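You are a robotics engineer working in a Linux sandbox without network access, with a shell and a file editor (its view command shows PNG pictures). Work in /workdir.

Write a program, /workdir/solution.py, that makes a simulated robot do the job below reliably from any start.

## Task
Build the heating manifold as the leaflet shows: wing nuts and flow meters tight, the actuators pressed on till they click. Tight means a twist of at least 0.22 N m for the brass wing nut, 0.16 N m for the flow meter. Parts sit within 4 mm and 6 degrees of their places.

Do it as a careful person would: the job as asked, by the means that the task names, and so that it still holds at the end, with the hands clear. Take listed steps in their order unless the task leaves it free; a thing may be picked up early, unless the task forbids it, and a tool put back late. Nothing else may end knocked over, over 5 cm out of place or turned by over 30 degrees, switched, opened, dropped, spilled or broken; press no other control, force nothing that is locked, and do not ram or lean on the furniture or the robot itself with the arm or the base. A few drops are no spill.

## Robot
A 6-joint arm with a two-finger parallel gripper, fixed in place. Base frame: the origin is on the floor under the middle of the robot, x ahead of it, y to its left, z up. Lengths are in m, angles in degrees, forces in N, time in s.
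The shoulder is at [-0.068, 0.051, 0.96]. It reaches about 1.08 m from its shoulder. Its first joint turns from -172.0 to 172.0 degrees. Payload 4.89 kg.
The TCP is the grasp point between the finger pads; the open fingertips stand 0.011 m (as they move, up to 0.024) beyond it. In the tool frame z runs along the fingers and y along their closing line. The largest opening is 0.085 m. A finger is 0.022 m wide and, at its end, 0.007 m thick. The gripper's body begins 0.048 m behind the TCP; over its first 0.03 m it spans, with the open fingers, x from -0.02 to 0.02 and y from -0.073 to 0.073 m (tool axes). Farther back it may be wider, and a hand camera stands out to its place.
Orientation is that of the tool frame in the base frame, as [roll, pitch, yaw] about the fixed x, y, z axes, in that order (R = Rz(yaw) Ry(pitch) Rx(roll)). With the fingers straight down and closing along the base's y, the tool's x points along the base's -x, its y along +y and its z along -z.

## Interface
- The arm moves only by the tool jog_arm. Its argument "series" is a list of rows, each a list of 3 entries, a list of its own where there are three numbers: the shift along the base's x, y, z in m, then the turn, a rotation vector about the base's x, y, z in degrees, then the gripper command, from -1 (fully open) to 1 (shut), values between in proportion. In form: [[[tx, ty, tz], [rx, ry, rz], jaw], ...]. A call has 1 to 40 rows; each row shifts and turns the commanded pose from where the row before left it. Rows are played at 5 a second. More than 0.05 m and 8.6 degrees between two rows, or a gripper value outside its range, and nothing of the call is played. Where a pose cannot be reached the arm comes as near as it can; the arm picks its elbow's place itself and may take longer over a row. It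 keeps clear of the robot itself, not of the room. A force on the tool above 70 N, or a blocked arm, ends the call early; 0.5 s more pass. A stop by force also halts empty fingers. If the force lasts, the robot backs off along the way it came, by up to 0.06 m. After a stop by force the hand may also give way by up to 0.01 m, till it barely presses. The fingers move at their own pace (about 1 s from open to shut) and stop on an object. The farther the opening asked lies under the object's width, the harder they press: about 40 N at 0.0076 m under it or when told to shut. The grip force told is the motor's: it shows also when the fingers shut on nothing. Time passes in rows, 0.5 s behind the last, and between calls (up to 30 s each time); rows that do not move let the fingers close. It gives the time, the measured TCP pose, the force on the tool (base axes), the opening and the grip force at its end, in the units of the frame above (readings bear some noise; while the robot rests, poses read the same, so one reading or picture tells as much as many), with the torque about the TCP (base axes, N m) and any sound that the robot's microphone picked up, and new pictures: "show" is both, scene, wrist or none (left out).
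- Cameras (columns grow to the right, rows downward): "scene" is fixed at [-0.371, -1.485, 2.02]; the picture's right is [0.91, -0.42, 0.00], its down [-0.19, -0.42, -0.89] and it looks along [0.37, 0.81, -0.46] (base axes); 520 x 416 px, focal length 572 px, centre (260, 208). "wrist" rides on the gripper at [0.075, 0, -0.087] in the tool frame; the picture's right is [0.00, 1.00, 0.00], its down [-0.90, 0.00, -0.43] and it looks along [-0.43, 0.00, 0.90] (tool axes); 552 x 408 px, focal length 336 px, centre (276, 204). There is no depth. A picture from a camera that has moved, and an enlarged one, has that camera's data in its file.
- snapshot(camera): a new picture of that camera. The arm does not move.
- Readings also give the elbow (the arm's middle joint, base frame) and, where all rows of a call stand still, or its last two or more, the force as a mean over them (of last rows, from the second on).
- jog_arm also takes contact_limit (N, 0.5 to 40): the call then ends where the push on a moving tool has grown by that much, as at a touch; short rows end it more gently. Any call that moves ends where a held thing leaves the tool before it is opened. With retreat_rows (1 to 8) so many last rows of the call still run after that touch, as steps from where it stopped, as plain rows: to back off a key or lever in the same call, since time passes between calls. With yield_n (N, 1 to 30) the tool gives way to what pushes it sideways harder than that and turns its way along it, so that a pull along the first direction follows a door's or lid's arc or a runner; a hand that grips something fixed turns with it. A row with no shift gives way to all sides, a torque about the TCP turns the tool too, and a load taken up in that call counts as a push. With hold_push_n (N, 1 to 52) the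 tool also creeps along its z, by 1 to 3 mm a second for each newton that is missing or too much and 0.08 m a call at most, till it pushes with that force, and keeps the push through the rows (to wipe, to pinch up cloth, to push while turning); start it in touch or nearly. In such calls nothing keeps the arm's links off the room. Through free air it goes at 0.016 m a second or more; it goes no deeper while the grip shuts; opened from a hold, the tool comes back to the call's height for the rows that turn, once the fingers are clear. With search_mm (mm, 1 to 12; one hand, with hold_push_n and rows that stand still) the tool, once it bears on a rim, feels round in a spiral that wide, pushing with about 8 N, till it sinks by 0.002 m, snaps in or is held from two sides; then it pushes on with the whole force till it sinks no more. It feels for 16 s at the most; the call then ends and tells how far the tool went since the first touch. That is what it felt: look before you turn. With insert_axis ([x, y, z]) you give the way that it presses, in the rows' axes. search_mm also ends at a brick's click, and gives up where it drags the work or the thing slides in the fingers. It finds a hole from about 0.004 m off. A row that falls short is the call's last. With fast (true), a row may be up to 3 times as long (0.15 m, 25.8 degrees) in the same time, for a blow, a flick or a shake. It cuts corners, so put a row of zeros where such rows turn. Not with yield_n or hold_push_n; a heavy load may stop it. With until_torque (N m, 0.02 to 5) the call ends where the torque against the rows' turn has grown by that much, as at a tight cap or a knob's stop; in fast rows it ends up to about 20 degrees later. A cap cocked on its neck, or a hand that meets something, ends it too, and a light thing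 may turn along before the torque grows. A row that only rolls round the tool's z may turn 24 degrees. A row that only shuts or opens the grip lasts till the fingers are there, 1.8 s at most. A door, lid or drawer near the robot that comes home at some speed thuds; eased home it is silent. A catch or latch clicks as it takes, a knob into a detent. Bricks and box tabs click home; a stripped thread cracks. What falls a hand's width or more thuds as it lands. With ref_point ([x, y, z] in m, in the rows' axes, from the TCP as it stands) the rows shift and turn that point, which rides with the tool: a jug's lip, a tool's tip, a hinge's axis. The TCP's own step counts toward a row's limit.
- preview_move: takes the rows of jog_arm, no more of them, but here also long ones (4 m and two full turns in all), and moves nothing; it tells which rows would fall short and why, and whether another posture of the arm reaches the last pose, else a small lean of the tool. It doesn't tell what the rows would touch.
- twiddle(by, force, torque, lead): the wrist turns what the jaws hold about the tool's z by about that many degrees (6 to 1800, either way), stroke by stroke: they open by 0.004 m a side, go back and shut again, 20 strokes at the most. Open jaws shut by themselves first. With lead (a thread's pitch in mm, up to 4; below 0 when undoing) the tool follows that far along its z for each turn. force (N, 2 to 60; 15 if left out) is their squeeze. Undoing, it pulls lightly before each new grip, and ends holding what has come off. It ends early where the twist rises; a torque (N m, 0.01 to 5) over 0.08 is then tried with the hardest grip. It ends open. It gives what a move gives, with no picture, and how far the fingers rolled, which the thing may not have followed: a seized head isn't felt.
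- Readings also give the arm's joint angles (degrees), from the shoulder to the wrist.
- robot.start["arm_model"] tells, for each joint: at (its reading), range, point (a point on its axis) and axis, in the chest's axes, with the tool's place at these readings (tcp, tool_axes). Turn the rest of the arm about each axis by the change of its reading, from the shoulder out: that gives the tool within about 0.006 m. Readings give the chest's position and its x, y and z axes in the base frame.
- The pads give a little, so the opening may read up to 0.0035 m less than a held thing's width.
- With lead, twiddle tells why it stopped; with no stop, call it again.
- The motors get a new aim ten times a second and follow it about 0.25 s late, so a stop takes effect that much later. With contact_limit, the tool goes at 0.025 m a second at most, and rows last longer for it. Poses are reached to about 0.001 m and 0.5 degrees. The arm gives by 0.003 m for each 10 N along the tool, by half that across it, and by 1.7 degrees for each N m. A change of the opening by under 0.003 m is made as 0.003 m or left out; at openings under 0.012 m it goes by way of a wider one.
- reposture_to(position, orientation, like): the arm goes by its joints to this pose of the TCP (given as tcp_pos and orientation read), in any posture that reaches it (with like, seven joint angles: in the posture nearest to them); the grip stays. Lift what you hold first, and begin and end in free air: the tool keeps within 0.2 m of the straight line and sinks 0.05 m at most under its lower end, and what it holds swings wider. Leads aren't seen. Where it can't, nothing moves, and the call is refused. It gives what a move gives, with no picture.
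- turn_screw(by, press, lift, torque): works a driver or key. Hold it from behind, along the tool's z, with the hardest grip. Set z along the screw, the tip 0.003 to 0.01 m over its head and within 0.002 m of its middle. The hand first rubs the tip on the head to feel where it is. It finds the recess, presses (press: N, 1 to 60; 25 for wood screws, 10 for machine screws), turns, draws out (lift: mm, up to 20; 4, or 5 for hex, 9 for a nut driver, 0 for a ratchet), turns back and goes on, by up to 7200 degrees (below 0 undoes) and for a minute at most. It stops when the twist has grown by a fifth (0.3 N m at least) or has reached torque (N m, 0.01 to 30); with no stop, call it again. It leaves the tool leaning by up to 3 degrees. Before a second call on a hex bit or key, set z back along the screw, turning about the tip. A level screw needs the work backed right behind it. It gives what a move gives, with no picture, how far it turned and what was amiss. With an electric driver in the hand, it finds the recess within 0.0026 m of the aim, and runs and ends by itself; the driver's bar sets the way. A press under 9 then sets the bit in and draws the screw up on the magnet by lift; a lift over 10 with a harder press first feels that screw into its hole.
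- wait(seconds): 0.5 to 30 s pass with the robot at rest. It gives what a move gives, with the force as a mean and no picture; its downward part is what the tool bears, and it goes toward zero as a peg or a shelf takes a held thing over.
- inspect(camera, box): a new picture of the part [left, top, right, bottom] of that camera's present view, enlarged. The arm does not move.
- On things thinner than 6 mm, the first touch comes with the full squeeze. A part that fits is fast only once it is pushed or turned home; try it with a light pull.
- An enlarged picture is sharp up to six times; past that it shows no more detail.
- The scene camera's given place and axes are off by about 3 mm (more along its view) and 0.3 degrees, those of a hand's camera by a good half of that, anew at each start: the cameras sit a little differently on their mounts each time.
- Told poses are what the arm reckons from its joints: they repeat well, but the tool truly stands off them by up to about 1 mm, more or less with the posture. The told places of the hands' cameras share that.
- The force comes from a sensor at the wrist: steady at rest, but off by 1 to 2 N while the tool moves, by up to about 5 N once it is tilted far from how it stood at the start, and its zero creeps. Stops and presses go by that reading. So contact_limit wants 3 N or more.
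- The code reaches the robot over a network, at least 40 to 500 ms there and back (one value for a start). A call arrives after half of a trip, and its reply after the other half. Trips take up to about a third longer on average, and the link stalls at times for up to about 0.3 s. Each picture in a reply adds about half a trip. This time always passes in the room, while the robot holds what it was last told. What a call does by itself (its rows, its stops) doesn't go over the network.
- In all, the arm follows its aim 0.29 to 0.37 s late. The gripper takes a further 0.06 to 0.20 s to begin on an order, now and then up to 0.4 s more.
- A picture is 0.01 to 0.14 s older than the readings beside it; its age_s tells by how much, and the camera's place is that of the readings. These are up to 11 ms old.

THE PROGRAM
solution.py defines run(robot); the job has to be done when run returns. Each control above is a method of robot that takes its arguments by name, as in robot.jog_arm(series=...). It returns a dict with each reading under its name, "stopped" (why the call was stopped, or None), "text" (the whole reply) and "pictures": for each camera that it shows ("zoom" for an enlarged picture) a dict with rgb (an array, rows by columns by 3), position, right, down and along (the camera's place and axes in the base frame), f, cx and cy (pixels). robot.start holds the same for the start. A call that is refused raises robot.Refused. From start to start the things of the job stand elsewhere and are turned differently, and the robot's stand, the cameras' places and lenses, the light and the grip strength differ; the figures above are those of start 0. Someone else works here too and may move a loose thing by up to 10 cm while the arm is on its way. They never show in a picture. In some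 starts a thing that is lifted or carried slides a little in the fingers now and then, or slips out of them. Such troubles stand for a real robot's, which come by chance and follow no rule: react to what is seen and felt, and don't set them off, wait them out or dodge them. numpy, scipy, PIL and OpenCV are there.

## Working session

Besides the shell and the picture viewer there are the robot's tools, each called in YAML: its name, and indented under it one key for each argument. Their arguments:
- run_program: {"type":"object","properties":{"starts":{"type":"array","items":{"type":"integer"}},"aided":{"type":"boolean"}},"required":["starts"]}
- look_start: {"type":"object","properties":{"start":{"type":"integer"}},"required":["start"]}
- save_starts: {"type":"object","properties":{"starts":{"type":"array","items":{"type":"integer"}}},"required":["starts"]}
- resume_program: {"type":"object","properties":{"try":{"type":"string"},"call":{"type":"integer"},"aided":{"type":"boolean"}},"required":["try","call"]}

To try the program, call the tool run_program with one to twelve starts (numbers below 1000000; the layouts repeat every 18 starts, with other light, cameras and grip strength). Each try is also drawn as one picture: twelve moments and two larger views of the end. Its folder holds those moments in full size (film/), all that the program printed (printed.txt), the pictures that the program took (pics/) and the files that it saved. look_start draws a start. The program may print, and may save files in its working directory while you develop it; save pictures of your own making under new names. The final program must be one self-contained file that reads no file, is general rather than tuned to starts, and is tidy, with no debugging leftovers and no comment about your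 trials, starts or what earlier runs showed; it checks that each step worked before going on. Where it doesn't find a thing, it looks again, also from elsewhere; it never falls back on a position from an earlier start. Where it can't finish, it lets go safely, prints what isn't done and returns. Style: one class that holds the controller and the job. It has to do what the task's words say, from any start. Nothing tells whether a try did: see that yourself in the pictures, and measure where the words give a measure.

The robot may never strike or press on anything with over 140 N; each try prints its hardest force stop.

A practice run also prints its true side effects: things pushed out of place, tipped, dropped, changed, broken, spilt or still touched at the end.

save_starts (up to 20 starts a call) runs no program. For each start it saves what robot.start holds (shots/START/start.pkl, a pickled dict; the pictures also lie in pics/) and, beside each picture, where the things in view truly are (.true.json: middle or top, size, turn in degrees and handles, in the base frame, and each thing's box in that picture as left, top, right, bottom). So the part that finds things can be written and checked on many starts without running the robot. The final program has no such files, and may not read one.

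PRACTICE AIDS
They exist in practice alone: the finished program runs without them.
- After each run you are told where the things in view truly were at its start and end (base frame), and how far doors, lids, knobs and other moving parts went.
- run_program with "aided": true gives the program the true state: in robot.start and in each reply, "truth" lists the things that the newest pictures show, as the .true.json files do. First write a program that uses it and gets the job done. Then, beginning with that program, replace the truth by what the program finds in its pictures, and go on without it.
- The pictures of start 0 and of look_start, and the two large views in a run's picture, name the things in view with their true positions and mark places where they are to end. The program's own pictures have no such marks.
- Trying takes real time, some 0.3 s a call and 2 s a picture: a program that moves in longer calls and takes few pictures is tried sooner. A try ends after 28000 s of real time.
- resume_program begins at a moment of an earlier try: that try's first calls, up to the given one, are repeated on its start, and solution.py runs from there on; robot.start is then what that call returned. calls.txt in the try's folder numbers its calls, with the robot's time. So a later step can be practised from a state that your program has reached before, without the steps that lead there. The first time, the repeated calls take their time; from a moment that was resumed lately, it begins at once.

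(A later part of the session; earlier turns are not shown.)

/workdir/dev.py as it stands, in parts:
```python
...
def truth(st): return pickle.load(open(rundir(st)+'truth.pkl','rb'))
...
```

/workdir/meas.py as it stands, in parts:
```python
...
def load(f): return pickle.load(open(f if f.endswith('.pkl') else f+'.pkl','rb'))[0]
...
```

View /workdir/pics/a.png

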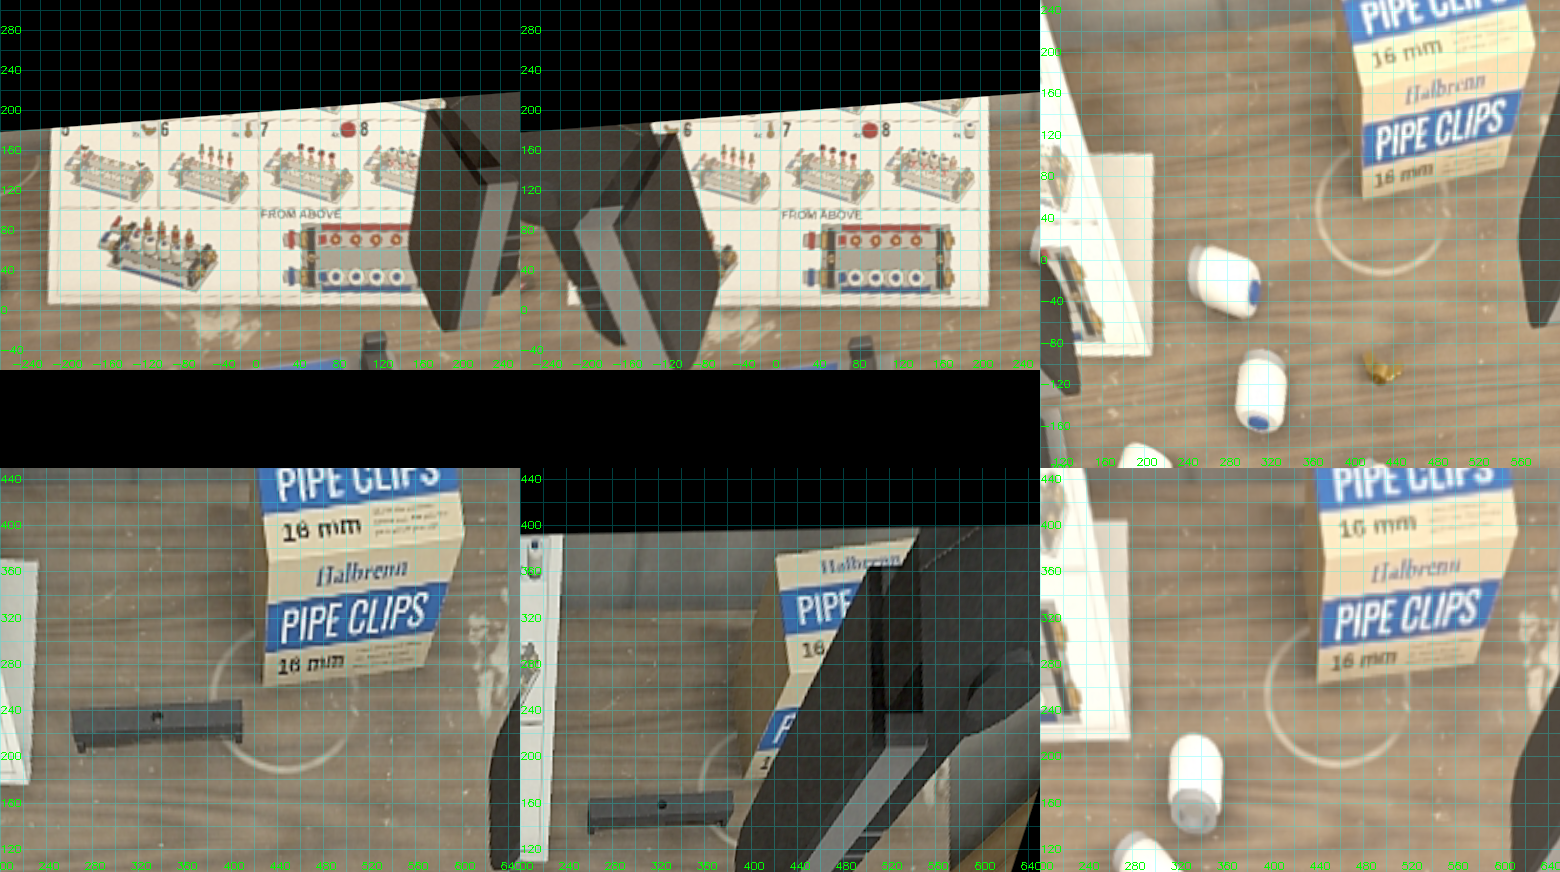

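```bash
cd /workdir; ls; cat src/a_geometry.py; cat src/c_vision.py
```

```text
base.py
body.py
cams.pkl
cams1.pkl
col.py
dev.py
meas.py
mm.py
mont.py
pics
runs
sf1.py
sf2.py
sf3.py
shapefit.py
shots
solution.py
src
start0
"""Builds the heating manifold of the leaflet with one arm and its wrist camera.

Every part is a set of coloured convex solids. The same shapes are fitted to the
pictures and used to plan grips that keep the hand clear of everything else.
Poses are 4 x 4 matrices in metres; the shapes are written in millimetres.
"""
import itertools
from types import SimpleNamespace

import cv2
import numpy as np
from scipy.spatial import ConvexHull
from scipy.spatial.transform import Rotation

MM = 0.001
X, Y, Z = np.eye(3)
BENCH = 0.74


# ------------------------------------------------------------------- geometry

def unit(v):
    return v / np.linalg.norm(v, axis=-1, keepdims=True)


def spin(axis, degrees):
    return Rotation.from_rotvec(np.radians(degrees) * np.asarray(axis, float)).as_matrix()


def pose(position=(0, 0, 0), rotation=np.eye(3)):
    result = np.eye(4)
    result[:3, :3], result[:3, 3] = rotation, position
    return result


def inverse(p):
    return pose(-p[:3, :3].T @ p[:3, 3], p[:3, :3].T)


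def apply(p, points):
    return np.asarray(points) @ p[:3, :3].T + p[:3, 3]


def shifted(p, shift):
    return pose(p[:3, 3] + shift, p[:3, :3])


def turn_between(a, b):
    """The rotation vector, in degrees, that takes pose a to pose b."""
    return Rotation.from_matrix(b[:3, :3] @ a[:3, :3].T).as_rotvec(degrees=True)


def angle(a, b):
    return np.degrees(np.arccos(np.clip(unit(a) @ unit(b), -1, 1)))


def heading(v):
    return np.degrees(np.arctan2(v[1], v[0]))


def toward(degrees):
    return spin(Z, degrees) @ X


def flat(v):
    return np.asarray(v) * (1, 1, 0)


def ramp(x, low, high):
    return np.clip((x - low) / (high - low), 0, 1)


def solid(points, colour):
    """A convex solid with its face planes, and its edges with the normals beside each."""
    hull = ConvexHull(np.asarray(points, float) * MM)
    edges = []
    for i, neighbours in enumerate(hull.neighbors):
        for k, j in enumerate(neighbours):
            normals = hull.equations[[i, j], :3]
            if i < j and normals[0] @ normals[1] < 0.99999:
                edges.append([*hull.points[np.delete(hull.simplices[i], k)], *normals])
    corners = hull.points[hull.vertices]
    centre = (corners.min(0) + corners.max(0)) / 2
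    return SimpleNamespace(
        colour=colour, corners=corners, edges=np.array(edges), centre=centre,
        radius=np.linalg.norm(corners - centre, axis=1).max(),
        planes=np.unique(hull.equations.round(7) + 0.0, axis=0))


def box(xs, ys, zs, colour, bevel=0.0):
    corners = np.array(list(itertools.product(xs, ys, zs)), float)
    inward = np.sign(corners.mean(0) - corners) * bevel
    return solid(np.vstack([corners + inward * (1 - axis) for axis in np.eye(3)]), colour)


def lathe(profile, colour, sides=24, at=(0, 0, 0), axes=np.eye(3), phase=0.0):
    """A turned solid from its (radius, height) pairs."""
    turns = np.radians(phase + np.arange(sides) * 360 / sides)
    points = [(r * np.cos(t), r * np.sin(t), z) for r, z in profile for t in turns]
    return solid(np.array(points) @ axes.T + at, colour)


def rod(radius, bottom, top, colour, **how):
    return lathe([(radius, bottom), (radius, top)], colour, **how)


def first_hit(eye, rays, scene):
    """The depth at which each ray first meets the (solids, pose) pairs, and the colour there."""
    depth, colour = np.full(len(rays), np.inf), np.full(len(rays), "", dtype="U8")
    for solids, where in scene:
        start, ways = apply(inverse(where), eye), rays @ where[:3, :3]
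        for s in solids:
            offset = s.centre - start
            near = np.flatnonzero(offset @ offset - (ways @ offset) ** 2 < s.radius ** 2)
            if len(near):
                slope = ways[near] @ s.planes[:, :3].T + 1e-12
                reach = -(s.planes[:, :3] @ start + s.planes[:, 3]) / slope
                enter = np.where(slope < 0, reach, 0).max(1)
                hit = (enter < np.where(slope > 0, reach, np.inf).min(1)) & (enter < depth[near])
                depth[near[hit]], colour[near[hit]] = enter[hit], s.colour
    return depth, colour


# --------------------------------------------------------------------- vision

def colour_maps(rgb, bench_colour):
    """How much each pixel looks like each material, judged against the bench top's colour."""
    image = cv2.GaussianBlur(rgb.astype(np.float32), (0, 0), 0.8)
    logs = np.log(image / (bench_colour / bench_colour[1]).astype(np.float32) + 6)
    redness, blueness = logs[..., 0] - logs[..., 1], logs[..., 2] - logs[..., 1]
    light = logs[..., 1] - np.float32(np.log(bench_colour[1] + 6))
    red, blue = ramp(redness, 0.25, 0.85), ramp(blueness - redness, 0.55, 1.15)
    neutral = ramp(blueness - redness, 0.08, 0.32) * (1 - blue)
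    return {"red": red, "blue": blue, "grey": neutral, "light": light, "dark": -light,
            "brass": ramp(-blueness, 0.15, 0.65) * (1 - red),
            "wood": ramp(-blueness, 0.05, 0.3) * (1 - red),
            "white": neutral * ramp(light, 0.25, 0.75),
            "black": neutral * ramp(light, 0.25, -0.15)}


def project(view, points):
    local = apply(inverse(view.pose), points)
    return view.centre + view.f * local[..., :2] / np.maximum(local[..., 2:], 1e-3)


def rays_of(view, pixels):
    local = (np.atleast_2d(pixels) - view.centre) / view.f
    return unit(np.c_[local, np.ones(len(local))]) @ view.pose[:3, :3].T


def on_level(view, pixels, height):
    """Where the rays of the pixels meet a horizontal plane."""
    rays, eye = rays_of(view, pixels), view.pose[:3, 3]
    return eye + rays * (height - eye[2]) / np.minimum(rays[:, 2:], -0.05)


def in_picture(view, pixels, border=0):
    return np.all((pixels > border) & (pixels < view.size - border), axis=-1)


def sample(image, pixels):
    at = (pixels - 0.5).astype(np.float32)
    return cv2.remap(image, at[..., 0], at[..., 1], cv2.INTER_LINEAR, borderMode=cv2.BORDER_REPLICATE)


def outline(view, solids, where, others=(), count=300):
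    """Visible points on the colour borders of a shape, with their outward picture normals."""
    eye = view.pose[:3, 3]
    shown = [s for s in solids if s.colour in view.maps]
    edges = np.vstack([s.edges for s in shown])
    colours = np.concatenate([[s.colour] * len(s.edges) for s in shown])
    facing = np.einsum("eij,ej->ei", edges[:, 2:], apply(inverse(where), eye) - edges[:, 0]) > 0
    rim = facing[:, 0] != facing[:, 1]
    ends, outward = apply(where, edges[rim, :2]), edges[rim, 2:].sum(1) @ where[:3, :3].T
    pixels = np.clip(project(view, ends), -view.size, 2 * view.size)
    marks = np.r_[0, np.cumsum(np.linalg.norm(pixels[:, 1] - pixels[:, 0], axis=1) + 1e-6)]
    steps = np.arange(1.0, marks[-1], max(2.0, marks[-1] / count))
    k = np.searchsorted(marks, steps) - 1
    along = ends[k, 1] - ends[k, 0]
    points = ends[k, 0] + along * ((steps - marks[k]) / np.diff(marks)[k])[:, None]
    across = np.cross(along, points - eye)
    across *= np.sign(np.sum(across * outward[k], axis=1, keepdims=True) + 1e-15)
    normals, pixels = unit(across @ view.pose[:3, :2]), project(view, points)
    inside = colours[rim][k]
    scene = [(solids, where), *view.hand, *others]
    depth, colour = first_hit(eye, rays_of(view, np.vstack([pixels - normals, pixels + normals])), scene)
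    (depth_in, depth_out), (colour_in, outside) = np.split(depth, 2), np.split(colour, 2)
    keep = (colour_in == inside) & (outside != inside) & (outside != "hand") & in_picture(view, pixels, 3)
    keep &= np.minimum(depth_in, depth_out) > np.linalg.norm(points - eye, axis=1) - 6 * MM
    return points[keep], pixels[keep], normals[keep], inside[keep]


def find_edges(view, pixels, normals, colours, reach):
    """How far along its normal each point's material really ends, and how clearly."""
    step = max(0.5, reach / 16)
    gap = int(round(max(1.5, 2 * step) / step))
    half = int(reach / step) + 1
    offsets = np.arange(-half - gap, half + gap + 1) * step
    profile = np.zeros((len(pixels), len(offsets)))
    for colour in set(colours):
        these = colours == colour
        profile[these] = sample(view.maps[colour], pixels[these, None] + normals[these, None] * offsets[:, None])
    drop = profile[:, :-2 * gap] - profile[:, 2 * gap:]
    offsets = offsets[gap:-gap]
    best = np.argmax(np.minimum(drop, 1) * (1 - 0.5 * (offsets / reach) ** 2), axis=1)
    strength = drop[np.arange(len(best)), best]
    peak = np.maximum(drop - 0.5 * strength[:, None], 0) + 1e-9
    peak *= np.abs(np.arange(len(offsets)) - best[:, None]) <= 2 * gap
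    return peak @ offsets / peak.sum(1), ramp(strength, 0.1, 0.4)


def edge_equations(view, solids, where, others, reach):
    """The outline's misfits in pixels, their weights, and their slopes by a twist about the origin."""
    points, pixels, normals, colours = outline(view, solids, where, others)
    if not len(points):
        return np.zeros(0), np.zeros(0), np.zeros((0, 6))
    misfit, weight = find_edges(view, pixels, normals, colours, reach)
    local = apply(inverse(view.pose), points)
    push = np.c_[normals, -np.sum(normals * local[:, :2], axis=1) / local[:, 2]] * view.f / local[:, 2:]
    push = push @ view.pose[:3, :3].T
    return misfit, weight, np.c_[push, np.cross(points, push)]


def twists(where, slides, turns):
    """Columns of one-sigma twists: slides in mm along, and turns in degrees about, vectors at a pose."""
    columns = [np.r_[np.asarray(v) * MM, 0, 0, 0] for v in slides]
    columns += [np.r_[np.cross(where[:3, 3], np.radians(w)), np.radians(w)] for w in turns]
    return np.array(columns).T


def twisted(where, twist):
    shift = twist[:3] + np.cross(twist[3:], where[:3, 3])
    return pose(where[:3, 3] + shift, Rotation.from_rotvec(twist[3:]).as_matrix() @ where[:3, :3])


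def pixels_per_mm(view, where):
    return view.f * MM / np.linalg.norm(where[:3, 3] - view.pose[:3, 3])


def solve(misfit, weight, slopes, so_far, reach):
    """A robust least-squares step in units of the prior's sigmas."""
    step = np.zeros(slopes.shape[1])
    for scale in (reach, reach / 2, reach / 4):
        w = weight / (1 + ((misfit - slopes @ step) / np.maximum(scale, 0.5)) ** 2) ** 2
        w = w / np.maximum(reach / 2, 1.0) ** 2
        step = np.linalg.solve(slopes.T @ (w[:, None] * slopes) + np.eye(len(step)),
                               slopes.T @ (w * misfit) - so_far)
    return step


def fit(views, solids, where, slides, turns, others=(), reaches=(6, 4, 2, 1, 0.5)):
    """Moves a shape onto its edges, searching so many mm at each round. Gives pose and support."""
    so_far = np.zeros(len(slides) + len(turns))
    for reach in reaches:
        free = twists(where, slides, turns)
        spans = [max(2.5, reach * pixels_per_mm(view, where)) for view in views]
        parts = [edge_equations(view, solids, where, others, span) for view, span in zip(views, spans)]
        misfit, weight, slopes = (np.concatenate(column) for column in zip(*parts))
        if len(misfit) < 12:
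            return where, 0.0
        spans = np.repeat(spans, [len(part[0]) for part in parts])
        step = solve(misfit, weight, slopes @ free, so_far, spans)
        so_far += step
        where = twisted(where, free @ step)
    left = np.abs(misfit - slopes @ free @ step)
    return where, float(np.mean(weight * (left < np.maximum(1.0, spans / 2))))
```

```bash
cd /workdir; cat base.py; cat dev.py; cat shapefit.py; cat mm.py
```

```text
import numpy as np, cv2, pickle
from scipy.spatial.transform import Rotation as Rot
def unit(v):
    v=np.asarray(v,float); return v/np.linalg.norm(v)
class B:
    def __init__(s,robot):
        s.r=robot; s.last=robot.start; s.jaw=-1.0; s.n=0
    def pose(s):
        return np.array(s.last['tcp_pos']),Rot.from_euler('xyz',s.last['orientation'],degrees=True).as_matrix()
    def rows(s,p,R,jaw=None,step=0.045,turn=8.0):
        p0,R0=s.pose()
        if jaw is not None: s.jaw=jaw
        rv=np.degrees(Rot.from_matrix(R@R0.T).as_rotvec()); d=np.asarray(p)-p0
        n=max(1,int(np.ceil(np.linalg.norm(d)/step)),int(np.ceil(np.linalg.norm(rv)/turn)))
        return [[list(map(float,d/n)),list(map(float,rv/n)),float(s.jaw)] for _ in range(n)]
    def move(s,p,R=None,jaw=None,step=0.045,turn=8.0,**k):
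        if R is None: R=s.pose()[1]
        rows=s.rows(p,R,jaw,step,turn)
        for i in range(0,len(rows),40):
            s.last=s.r.jog_arm(series=rows[i:i+40],**k)
            if s.last['stopped']: print('STOP',s.last['stopped']); break
        return s.last
    def save(s,pic,name):
        cv2.imwrite(name+'.png',pic['rgb'][:,:,::-1]); pickle.dump((pic,{k:v for k,v in s.last.items() if k not in('pictures','wrist','scene')}),open(name+'.pkl','wb'))
    def snap(s,name,cam='wrist'):
        r=s.r.snapshot(camera=cam); s.save(r['pictures'][cam],name); return r['pictures'][cam]
    def zoom(s,name,box,cam='wrist'):
        r=s.r.inspect(camera=cam,box=box); s.save(r['pictures']['zoom'],name); return r['pictures']['zoom']
CAM=np.array([0.075,0,-0.087]); CA=np.radians(25.47)
def down(yaw):
    "fingers down; camera leans toward heading yaw (tool -x)"
    return Rot.from_euler('z',yaw,degrees=True).as_matrix()@np.diag([-1.,1,-1])
def campose(target,yaw,elev,dist):
    "camera looks at target, heading yaw, elev below the horizontal"
    R=down(yaw); tilt=(90-25.47)-elev
    R=R@Rot.from_euler('y',-tilt,degrees=True).as_matrix()
    al=R@np.array([-np.sin(CA),0,np.cos(CA)])
    return np.asarray(target)-al*dist-R@CAM,R
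def ik(p,R):
    z=R[:,2]; W=np.asarray(p)-0.242*z-[0.06,0,0.96]
    r=np.hypot(W[0],W[1])
    if r<0.2: return None
    q1=np.arctan2(W[1],W[0])-np.arcsin(0.134/r)
    e=np.array([np.cos(q1),np.sin(q1),0]); n=np.array([-e[1],e[0],0])
    u=unit(np.cross(z,n)); V=W-0.1*u
    a,h=V@e,V[2]; d=np.hypot(a,h)
    c=(d*d-.425**2-.392**2)/(2*.425*.392)
    if abs(c)>1: return None
    q3=np.arccos(c); q2=np.arctan2(a,h)-np.arctan2(.392*np.sin(q3),.425+.392*np.cos(q3))
    q4=q2+q3+np.arctan2(u[2],u@e); q5=np.arccos(n@z)
    q6=np.arctan2(np.cross(-u,R[:,0])@z,-u@R[:,0])
    return np.degrees([q1,q2,q3,q4,q5,q6])
def goto(b,p,R,jaw=None):
    "turns the way round that the last joint allows"
    p0,R0=b.pose(); q0,q1=ik(p0,R0),ik(p,R)
    k=int(abs(q1[5]-q0[5])//120)+1
    if k>1:
        rad=lambda p,q6: down(ik(p,down(0))[0]-q6)
        for i in range(1,k):
            pm=p0+(np.asarray(p)-p0)*i/k; pm[2]=max(p0[2],p[2])
            b.move(pm,rad(pm,q0[5]+(q1[5]-q0[5])*i/k))
    return b.move(p,R,jaw)
def project(c,P):
    d=np.asarray(P)-c['position']; z=d@c['along']
    return np.stack([c['cx']+c['f']*(d@c['right'])/z,c['cy']+c['f']*(d@c['down'])/z],-1)
def wristcam(b):
    p,R=b.pose()
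    return dict(position=p+R@CAM,right=R[:,1],down=R@[-np.cos(CA),0,-np.sin(CA)],along=R@[-np.sin(CA),0,np.cos(CA)],f=336.3,cx=276,cy=204)
def zoomat(b,name,P,size):
    c=wristcam(b); u,v=project(c,P); w=np.clip(size*c['f']/((np.asarray(P)-c['position'])@c['along']),92,552); h=w*408/552
    u=np.clip(u,w/2,552-w/2); v=np.clip(v,h/2,408-h/2)
    return b.zoom(name,[int(u-w/2),int(v-h/2),int(u+w/2),int(v+h/2)])
import os,pickle,glob,sys
_d=os.path.dirname(os.path.abspath(__file__))
for _f in sorted(glob.glob(_d+'/src/[a-d]_*.py')): exec(compile(open(_f).read(),_f,'exec'))
np.set_printoptions(precision=4,suppress=True,linewidth=150)
if 'MOUNT' not in globals(): MOUNT=pose((0.075,0,-0.087),Rotation.from_euler('xz',(-25.47,90),degrees=True).as_matrix())
def rundir(st): return glob.glob(f'/workdir/runs/00[56]_start{st}')[0]+'/'
def benchcol(st): return np.median(pickle.load(open(rundir(st)+'s1.pkl','rb'))[0]['rgb'][20:250].reshape(-1,3),0)
def truth(st): return pickle.load(open(rundir(st)+'truth.pkl','rb'))
def mkview(f,st,corr=np.eye(4),hand=True):
    pic,l=pickle.load(open(f if f.endswith('.pkl') else f+'.pkl','rb'))
    R=Rotation.from_matrix(np.c_[pic['right'],pic['down'],pic['along']]).as_matrix()
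    told=pose(pic['position'],R)
    v=SimpleNamespace(told=told,pose=told@corr,f=pic['f'],centre=np.array([pic['cx'],pic['cy']]),size=np.array(pic['rgb'].shape[1::-1]),rgb=pic['rgb'],maps=colour_maps(pic['rgb'],benchcol(st)),hand=[])
    tool=pose(l['tcp_pos'],Rotation.from_euler('xyz',l['orientation'],degrees=True).as_matrix()); v.tool=tool
    if '/00' not in f or '/008' in f:
        Rt=R@MOUNT[:3,:3].T; v.tool=tool=pose(tool[:3,3],Rt); v.told=tool@MOUNT; v.pose=v.told@corr
    if hand and 'fingers' in globals(): v.hand=[(fingers(l['opening']),tool)]
    return v
def draw(view,items,scale=1.0,others=(),gamma=0.8):
    im=(255*(view.rgb[:,:,::-1]/255.)**gamma).astype(np.uint8)
    im=cv2.resize(im,None,fx=scale,fy=scale,interpolation=cv2.INTER_CUBIC)
    for solids,where in items:
        P,px,n,c=outline(view,solids,where,others,count=900)
        for p in px*scale:
            im[min(int(p[1]),im.shape[0]-1),min(int(p[0]),im.shape[1]-1)]=(0,255,0)
    return im[::-1,::-1].copy()
def stack(ims,cols,name):
    rows=[ims[i:i+cols] for i in range(0,len(ims),cols)]
    out=[]
    for r in rows:
        H=max(i.shape[0] for i in r); out.append(np.hstack([np.pad(i,((0,H-i.shape[0]),(0,0),(0,0))) for i in r]))
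    W=max(i.shape[1] for i in out)
    cv2.imwrite(f'/workdir/pics/{name}.png',np.vstack([np.pad(i,((0,0),(0,W-i.shape[1]),(0,0))) for i in out]))
from dev import *
from scipy.spatial import cKDTree
AX=np.c_[Y,Z,X]  # lathe axis along x
def frame(s):
    S=[box((-160,160),(-85,85),(0,s['pz']),'steel'),box((-s['sx'],s['sx']),(s['sy0'],s['sy1']),(s['pz'],s['pz']+.2),'red'),box((-s['sx'],s['sx']),(-s['sy1'],-s['sy0']),(s['pz'],s['pz']+.2),'blue')]
    for k in(-1,1):
        xs=(k*s['x0'],k*s['x1'])
        S+=[box(xs,(-s['yo'],s['yo']),(s['pz'],s['zs']),'dark',.3),box(xs,(-s['ym'],s['ym']),(s['zs'],s['zb']),'dark',1.2),rod(s['sr'],s['zb'],s['zt'],'stud',at=(k*s['xs'],0,0),sides=12)]
        S+=[box(xs,(j*s['yi'],j*s['yo']),(s['zs'],s['zb']),'dark',1.2) for j in(-1,1)]
    return S
def bar(s,c):
    zt=s['zt']; zc=(s['zt']+s['zb'])/2
    S=[box((-s['L'],s['L']),(-s['w'],s['w']),(s['zb'],zt),'steel',1.5),box((s['qx0'],s['qx1']),(-s['qy'],s['qy']),(zt,zt+.2),c)]
    S+=[lathe([(s['nr'],k*s['n0']),(s['nr'],k*s['n1'])],'brass',8,(0,0,zc),AX,s['nph']) for k in(-1,1)]
    S+=[rod(s['er'],s['n1'],s['e1'],'brass',sides=6,at=(0,0,zc),axes=AX),rod(15,-205,-s['n1'],'steel',sides=12,at=(0,0,zc),axes=AX),box((s['hx0'],s['hx1']),(-s['hy'],s['hy']),(s['hz0'],s['hz1']),c,2.5)]
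    for x in(-1.5,-.5,.5,1.5):
        if c=='red': S+=[rod(s['pr'],zt,s['pt'],'brass',sides=6,at=(x*s['pitch'],0,0),phase=30),rod(s['ph'],s['pt'],s['pt']+.2,'bore',at=(x*s['pitch'],0,0))]
        else: S+=[rod(s['ar'],zt,s['at'],'cap',at=(x*s['pitch'],0,0))]
    return S
def nut(s):
    W=[(s['r%d'%i],s['z%d'%i]) for i in range(8)]
    return [rod(s['br'],0,s['bh'],'brass')]+[solid([(k*r,j*s['t'],z) for r,z in W for j in(-1,1)],'brass') for k in(-1,1)]
def act(s):
    return [rod(s['cr'],0,s['ch'],'grey'),lathe([(s['r0'],s['ch']),(s['r'],s['z1']),(s['r'],s['z2']),(s['r3'],s['z3']),(s['r4'],s['z4'])],'white'),rod(s['kr'],s['z4'],s['kh'],'blue')]
def meter(s):
    return [lathe([(s['sr']-s['sc'],0),(s['sr'],s['sc']),(s['sr'],s['z0'])],'brass',12),lathe([(s['r']-s['c'],s['z0']),(s['r'],s['z0']+s['c']),(s['r'],s['z1']-s['c']),(s['r']-s['c'],s['z1'])],'brass',12),rod(s['dr'],s['d0'],s['d1'],'red',sides=12)]
def ring(s): return [rod(s['r'],0,s['h'],'red',sides=16)]
def clamp(s):
    return [box((-s['w'],s['w']),(-s['L'],s['L']),(s['z0'],s['z1']),'black'),rod(s['hr'],s['z1'],s['z1']+.1,'dark')]+[box((-s['w'],s['w']),(k*s['f'],k*s['L']),(0,s['z0']),'black') for k in(-1,1)]
def holder(s):
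    return [box((-s['L'],s['L']),(-s['w'],s['w']),(0,s['h']),'wood')]+[rod(s['hr'],s['h'],s['h']+.1,'dark',at=(k*s['p'],0,0)) for k in(-1.5,-.5,.5,1.5)]
def run(build,s,free,objs,cams,fitcam,reaches,sig=2.0):
    """objs: dicts(where,slides,turns,views=[(view,start)],args)"""
    for reach in reaches:
        cam_ids=sorted(cams) if fitcam else []
        n=len(free)+6*len(cam_ids); offs=[]
        for o in objs: offs.append(n); n+=len(o['slides'])+len(o['turns'])
        H=np.zeros((n,n)); g=np.zeros(n); rs=[]
        cache={}
        def model(k,args):
            if (k,args) not in cache:
                t=dict(s)
                if k: t[k]+=0.3
                cache[k,args]=build(t,*args)
            return cache[k,args]
        for o,off in zip(objs,offs):
            args=o.get('args',()); M=model(None,args); F=twists(o['where'],o['slides'],o['turns'])
            for v,st in o['views']:
                v.pose=v.told@cams[st]
                span=max(2.5,reach*pixels_per_mm(v,o['where']))
                oth=o.get('others',())
                P,px,nr,col=outline(v,M,o['where'],oth)
                if len(P)<10: continue
                mis,w,J=edge_equations(v,M,o['where'],oth,span)
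                A=np.zeros((len(P),n)); A[:,off:off+F.shape[1]]=J@F
                if fitcam:
                    i=len(free)+6*cam_ids.index(st); Rv=v.pose[:3,:3].T
                    A[:,i:i+6]=-J@twists(v.pose,Rv*2.0,Rv*0.2)
                def dist(M2):
                    P2,p2,n2,c2=outline(v,M2,o['where'],oth,count=1200)
                    ids={c:i for i,c in enumerate(set(col)|set(c2))}
                    _,j=cKDTree(np.c_[p2,n2*15,[ids[c]*1e3 for c in c2]]).query(np.c_[px,nr*15,[ids[c]*1e3 for c in col]])
                    return np.sum((p2[j]-px)*n2[j],1),np.linalg.norm(p2[j]-px,axis=1)
                for i,k in enumerate(free):
                    d,far=dist(model(k,args)); lim=0.45*pixels_per_mm(v,o['where'])
                    A[:,i]=np.where(np.abs(d)<lim*1.3,d,0)/0.3*sig
                ww=w/(1+(mis/max(span/2,1))**2)**2/max(span/2,1)**2
                H+=A.T@(ww[:,None]*A); g+=A.T@(ww*mis); rs.append((np.median(np.abs(mis[w>.5]))/pixels_per_mm(v,o['where']) if (w>.5).any() else 9))
        for j,st in enumerate(cam_ids):
            i=len(free)+6*j; g[i:i+3]-=cams[st][:3,3]/.002; g[i+3:i+6]-=Rotation.from_matrix(cams[st][:3,:3]).as_rotvec(degrees=True)/.2
        x=np.linalg.solve(H+np.eye(n),g)
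        for i,k in enumerate(free): s[k]+=x[i]*sig
        for j,st in enumerate(cam_ids):
            i=len(free)+6*j; cams[st]=cams[st]@pose(x[i:i+3]*.002,Rotation.from_rotvec(x[i+3:i+6]*.2,degrees=True).as_matrix())
        for o,off in zip(objs,offs):
            F=twists(o['where'],o['slides'],o['turns']); o['where']=twisted(o['where'],F@x[off:off+F.shape[1]])
        print(reach,'res mm',np.round(np.mean(rs),3),{k:round(float(s[k]),2) for k in free} if reach==reaches[-1] else '',flush=True)
def fingers(w):
    return [box((-13,13),(k*(w/2/MM-1.5),k*(w/2/MM+16)),(-60,13),'hand') for k in(-1,1)]+[box((-20,20),(k*20,k*75),(-80,-18),'hand') for k in(-1,1)]
import dev; dev.fingers=fingers
def onbench(t,dx=0): 
    R=spin(Z,t['yaw']); return pose(np.r_[t['centre'][:2],BENCH]+R@X*dx*MM,R)
def addmaps(v):
    v.maps['stud']=v.maps['light']; v.maps['cap']=v.maps['light']*2; return v
import sys,cv2,numpy as np,os
# mm.py out cols [-r] files
out=sys.argv[1]; cols=int(sys.argv[2]); fs=sys.argv[3:]
rot=False; sc=1.0
while fs[0].startswith('-'):
    if fs[0]=='-r': rot=True
    else: sc=float(fs[0][2:])
    fs=fs[1:]
ims=[]
for f in fs:
    im=cv2.imread(f if f.endswith('.png') else f+'.png')
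    if rot: im=im[::-1,::-1].copy()
    if sc!=1: im=cv2.resize(im,None,fx=sc,fy=sc,interpolation=cv2.INTER_AREA if sc<1 else cv2.INTER_CUBIC)
    cv2.putText(im,os.path.basename(f)[:24],(3,14),0,0.5,(0,255,255),1); ims.append(im)
H=max(i.shape[0] for i in ims);W=max(i.shape[1] for i in ims)
rows=(len(ims)+cols-1)//cols
M=np.zeros((H*rows,W*cols,3),np.uint8)
for k,i in enumerate(ims): M[k//cols*H:k//cols*H+i.shape[0],k%cols*W:k%cols*W+i.shape[1]]=i
cv2.imwrite('/workdir/pics/'+out+'.png',M)
```

View /workdir/start0/pics/000_scene.png

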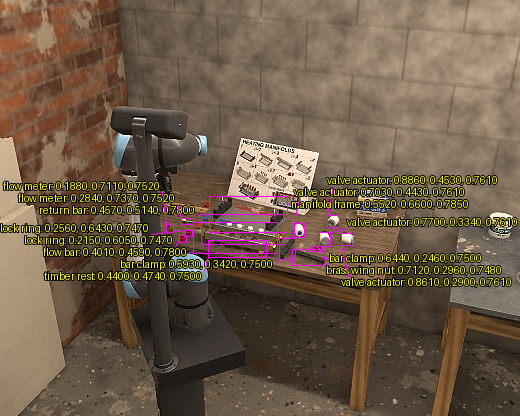

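```bash
cd /workdir; ls runs; ls runs/005_start0 runs/006_start9 runs/008_start1; python3 mm.py a 3 -r runs/005_start0/s0 runs/005_start0/s1 runs/005_start0/s2 runs/005_start0/s3 runs/005_start0/s4 start0/pics/000_wrist; cat body.py; python3 -c "
import pickle
t=pickle.load(open('runs/005_start0/truth.pkl','rb'))
for x in t: print(x)
"
```

```text
002_start1
003_start1
004_start1
005_start0
005_start1
005_start2
005_start3
005_start4
005_start5
005_start6
005_start7
005_start8
006_start10
006_start11
006_start12
006_start13
006_start14
006_start15
006_start16
006_start17
006_start9
007_start1
008_start1
runs/005_start0:
calls.txt
film
film.png
pics
printed.txt
s0.pkl
s0.png
s1.pkl
s1.png
s2.pkl
s2.png
s3.pkl
s3.png
s4.pkl
s4.png
solution.py
truth.pkl

runs/006_start9:
c0.pkl
c0.png
c1.pkl
c1.png
c2.pkl
c2.png
c3.pkl
c3.png
calls.txt
film
film.png
p0_nut.pkl
p0_nut.png
p1_clamp.pkl
p1_clamp.png
p2_clamp.pkl
p2_clamp.png
p3_actuator.pkl
p3_actuator.png
p4_actuator.pkl
p4_actuator.png
p5_meter.pkl
p5_meter.png
p6_ring.pkl
p6_ring.png
p7_ring.pkl
p7_ring.png
pics
printed.txt
s0.pkl
s0.png
s1.pkl
s1.png
s2.pkl
s2.png
s3.pkl
s3.png
s4.pkl
s4.png
solution.py
truth.pkl

runs/008_start1:
B0.pkl
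B0.png
B1.pkl
B1.png
B2.pkl
B2.png
B3.pkl
B3.png
B4.pkl
B4.png
B5.pkl
B5.png
B6.pkl
B6.png
F0.pkl
F0.png
F1.pkl
F1.png
F2.pkl
F2.png
F3.pkl
F3.png
F4.pkl
F4.png
F5.pkl
F5.png
F6.pkl
F6.png
F6z.pkl
F6z.png
F7.pkl
F7.png
F7z.pkl
F7z.png
F8.pkl
F8.png
F8z.pkl
F8z.png
F9.pkl
F9.png
F9z.pkl
F9z.png
act0.pkl
act0.png
act1.pkl
act1.png
act2.pkl
act2.png
calls.txt
cam.pkl
cam.png
clamp0.pkl
clamp0.png
clamp1.pkl
clamp1.png
clamp2.pkl
clamp2.png
film
film.png
g0.pkl
g0.png
g1.pkl
g1.png
g2.pkl
g2.png
g3.pkl
g3.png
g4.pkl
g4.png
h0.pkl
h0.png
h1.pkl
h1.png
h2.pkl
h2.png
h3.pkl
h3.png
holder0.pkl
holder0.png
holder1.pkl
holder1.png
holder2.pkl
holder2.png
meter0.pkl
meter0.png
meter1.pkl
meter1.png
meter2.pkl
meter2.png
nut0.pkl
nut0.png
nut1.pkl
nut1.png
nut2.pkl
nut2.png
pics
printed.txt
ring0.pkl
ring0.png
ring1.pkl
ring1.png
ring2.pkl
ring2.png
solution.py
def run(robot):
    b=B(robot)
    def settle(): b.last=robot.jog_arm(series=[[[0,0,0],[0,0,0],b.jaw]]*2)
    b.move([0.40,0.45,1.05],down(45))
    sc=robot.start['pictures']['scene']
    def hand(n):
        p,R=b.pose(); u,v=project(sc,p-R[:,2]*.07); b.zoom(n,[int(u-80),int(v-64),int(u+80),int(v+64)],'scene')
    hd=np.degrees(np.arctan2(.45-.5,.4-.05))
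    b.move([0.40,0.45,1.15],down(hd+90)); settle(); hand('h0')
    b.move([0.40,0.45,1.15],down(hd)); settle(); hand('h1')
    for k,j in enumerate([-0.5,0.0,0.4,1.0]):
        b.jaw=j; b.last=robot.jog_arm(series=[[[0,0,0],[0,0,0],b.jaw]]); print(j,b.last['opening'],b.last['grip_force'],b.last['time']); settle(); print(b.last['opening'])
        b.snap(f'g{k}')
        if k in(1,3): hand(f'h{2+k//2}')
    b.jaw=-1; settle(); settle(); b.snap('g4')
    c=np.array([0.589,0.505,0.76]); e=np.array([np.cos(np.radians(-44)),np.sin(np.radians(-44)),0])
    n=0
    for tgt,yaw,el,d in [(c,45,64,.33),(c,45,45,.36),(c,45,85,.33),(c,135,64,.33),(c,-45,64,.33),(c,-110,64,.33),(c+e*.135,45,64,.22),(c+e*.135,-45,50,.24),(c-e*.135,45,64,.22),(c-e*.135,135,50,.24)]:
        p,R=campose(tgt,yaw,el,d); goto(b,p,R); settle(); b.snap(f'F{n}')
        if n>5: zoomat(b,f'F{n}z',tgt+[0,0,.03],.17)
        n+=1
    c=np.array([0.465,0.377,0.79]); n=0
    for tgt,yaw,el,d in [(c,45,55,.36),(c,135,55,.33),(c,-45,55,.33),(c+e*.1,45,50,.24),(c-e*.12,45,50,.24),(c-e*.15,-20,45,.24),(c+e*.13,110,45,.24)]:
        p,R=campose(tgt,yaw,el,d); goto(b,p,R); settle(); b.snap(f'B{n}'); n+=1
    for nm,c,size in [('clamp',[0.596,0.132,0.75],.19),('nut',[0.703,0.156,0.748],.07),('act',[0.743,0.327,0.761],.11),('meter',[0.277,0.545,0.752],.11),('ring',[0.319,0.632,0.747],.07),('holder',[0.354,0.764,0.75],.26)]:
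        for k,(yaw,el) in enumerate([(-50,55),(30,50),(110,64)]):
            p,R=campose(c,yaw,el,0.26); goto(b,p,R); settle(); zoomat(b,f'{nm}{k}',c,size)
    p,R=campose([0.05,0.5,1.294],150,0,0.45); 
    if ik(p,R) is not None: b.move([0.4,0.35,1.2]); goto(b,p,R); b.snap('cam')
{'name': 'manifold frame', 'centre': [0.552, 0.66, 0.785], 'size': [0.32, 0.17, 0.089], 'yaw': -51.0, 'tilt': 0, 'foot_top_z': [0.74, 0.829]}
{'name': 'flow bar', 'centre': [0.401, 0.459, 0.78], 'size': [0.376, 0.046, 0.072], 'yaw': -46.0, 'tilt': 0, 'foot_top_z': [0.744, 0.816]}
{'name': 'return bar', 'centre': [0.457, 0.514, 0.78], 'size': [0.376, 0.046, 0.072], 'yaw': -46.0, 'tilt': 0, 'foot_top_z': [0.744, 0.816]}
{'name': 'bar clamp', 'centre': [0.593, 0.342, 0.75], 'size': [0.02, 0.142, 0.02], 'yaw': 133.0, 'tilt': 0, 'foot_top_z': [0.74, 0.76]}
{'name': 'bar clamp', 'centre': [0.644, 0.246, 0.75], 'size': [0.02, 0.142, 0.02], 'yaw': -145.0, 'tilt': 0, 'foot_top_z': [0.74, 0.76]}
{'name': 'lock ring', 'centre': [0.166, 0.901, 0.747], 'size': [0.029, 0.029, 0.015], 'yaw': 111.0, 'tilt': 0, 'foot_top_z': [0.74, 0.755]}
{'name': 'lock ring', 'centre': [0.424, 0.863, 0.747], 'size': [0.029, 0.029, 0.015], 'yaw': 125.0, 'tilt': 0, 'foot_top_z': [0.74, 0.755]}
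{'name': 'lock ring', 'centre': [0.215, 0.605, 0.747], 'size': [0.029, 0.029, 0.015], 'yaw': 64.0, 'tilt': 0, 'foot_top_z': [0.74, 0.755]}
{'name': 'lock ring', 'centre': [0.256, 0.643, 0.747], 'size': [0.029, 0.029, 0.015], 'yaw': -46.0, 'tilt': 0, 'foot_top_z': [0.74, 0.755]}
{'name': 'brass wing nut', 'centre': [0.712, 0.296, 0.748], 'size': [0.039, 0.017, 0.023], 'yaw': 146.0, 'tilt': 90, 'foot_top_z': [0.74, 0.757]}
{'name': 'flow meter', 'centre': [0.284, 0.737, 0.752], 'size': [0.026, 0.026, 0.064], 'yaw': -113.0, 'tilt': 98, 'foot_top_z': [0.73, 0.773]}
{'name': 'valve actuator', 'centre': [0.703, 0.443, 0.761], 'size': [0.043, 0.043, 0.056], 'yaw': -110.0, 'tilt': 90, 'foot_top_z': [0.74, 0.783]}
{'name': 'flow meter', 'centre': [0.188, 0.711, 0.752], 'size': [0.026, 0.026, 0.064], 'yaw': 168.0, 'tilt': 98, 'foot_top_z': [0.73, 0.774]}
{'name': 'valve actuator', 'centre': [0.77, 0.334, 0.761], 'size': [0.043, 0.043, 0.056], 'yaw': 71.0, 'tilt': 90, 'foot_top_z': [0.74, 0.783]}
{'name': 'flow meter', 'centre': [0.492, 0.947, 0.752], 'size': [0.026, 0.026, 0.064], 'yaw': 60.0, 'tilt': 98, 'foot_top_z': [0.735, 0.769]}
{'name': 'valve actuator', 'centre': [0.861, 0.29, 0.761], 'size': [0.043, 0.043, 0.056], 'yaw': 128.0, 'tilt': 90, 'foot_top_z': [0.74, 0.783]}
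{'name': 'valve actuator', 'centre': [0.886, 0.453, 0.761], 'size': [0.043, 0.043, 0.056], 'yaw': 37.0, 'tilt': 90, 'foot_top_z': [0.74, 0.783]}
{'name': 'timber rest', 'centre': [0.44, 0.474, 0.75], 'size': [0.252, 0.136, 0.02], 'yaw': -46.0, 'tilt': 0, 'foot_top_z': [0.74, 0.76]}
{'name': 'brass wing nut', 'centre': [0.724, 0.121, 0.748], 'size': [0.039, 0.017, 0.023], 'yaw': 83.0, 'tilt': 90, 'foot_top_z': [0.74, 0.757]}
```

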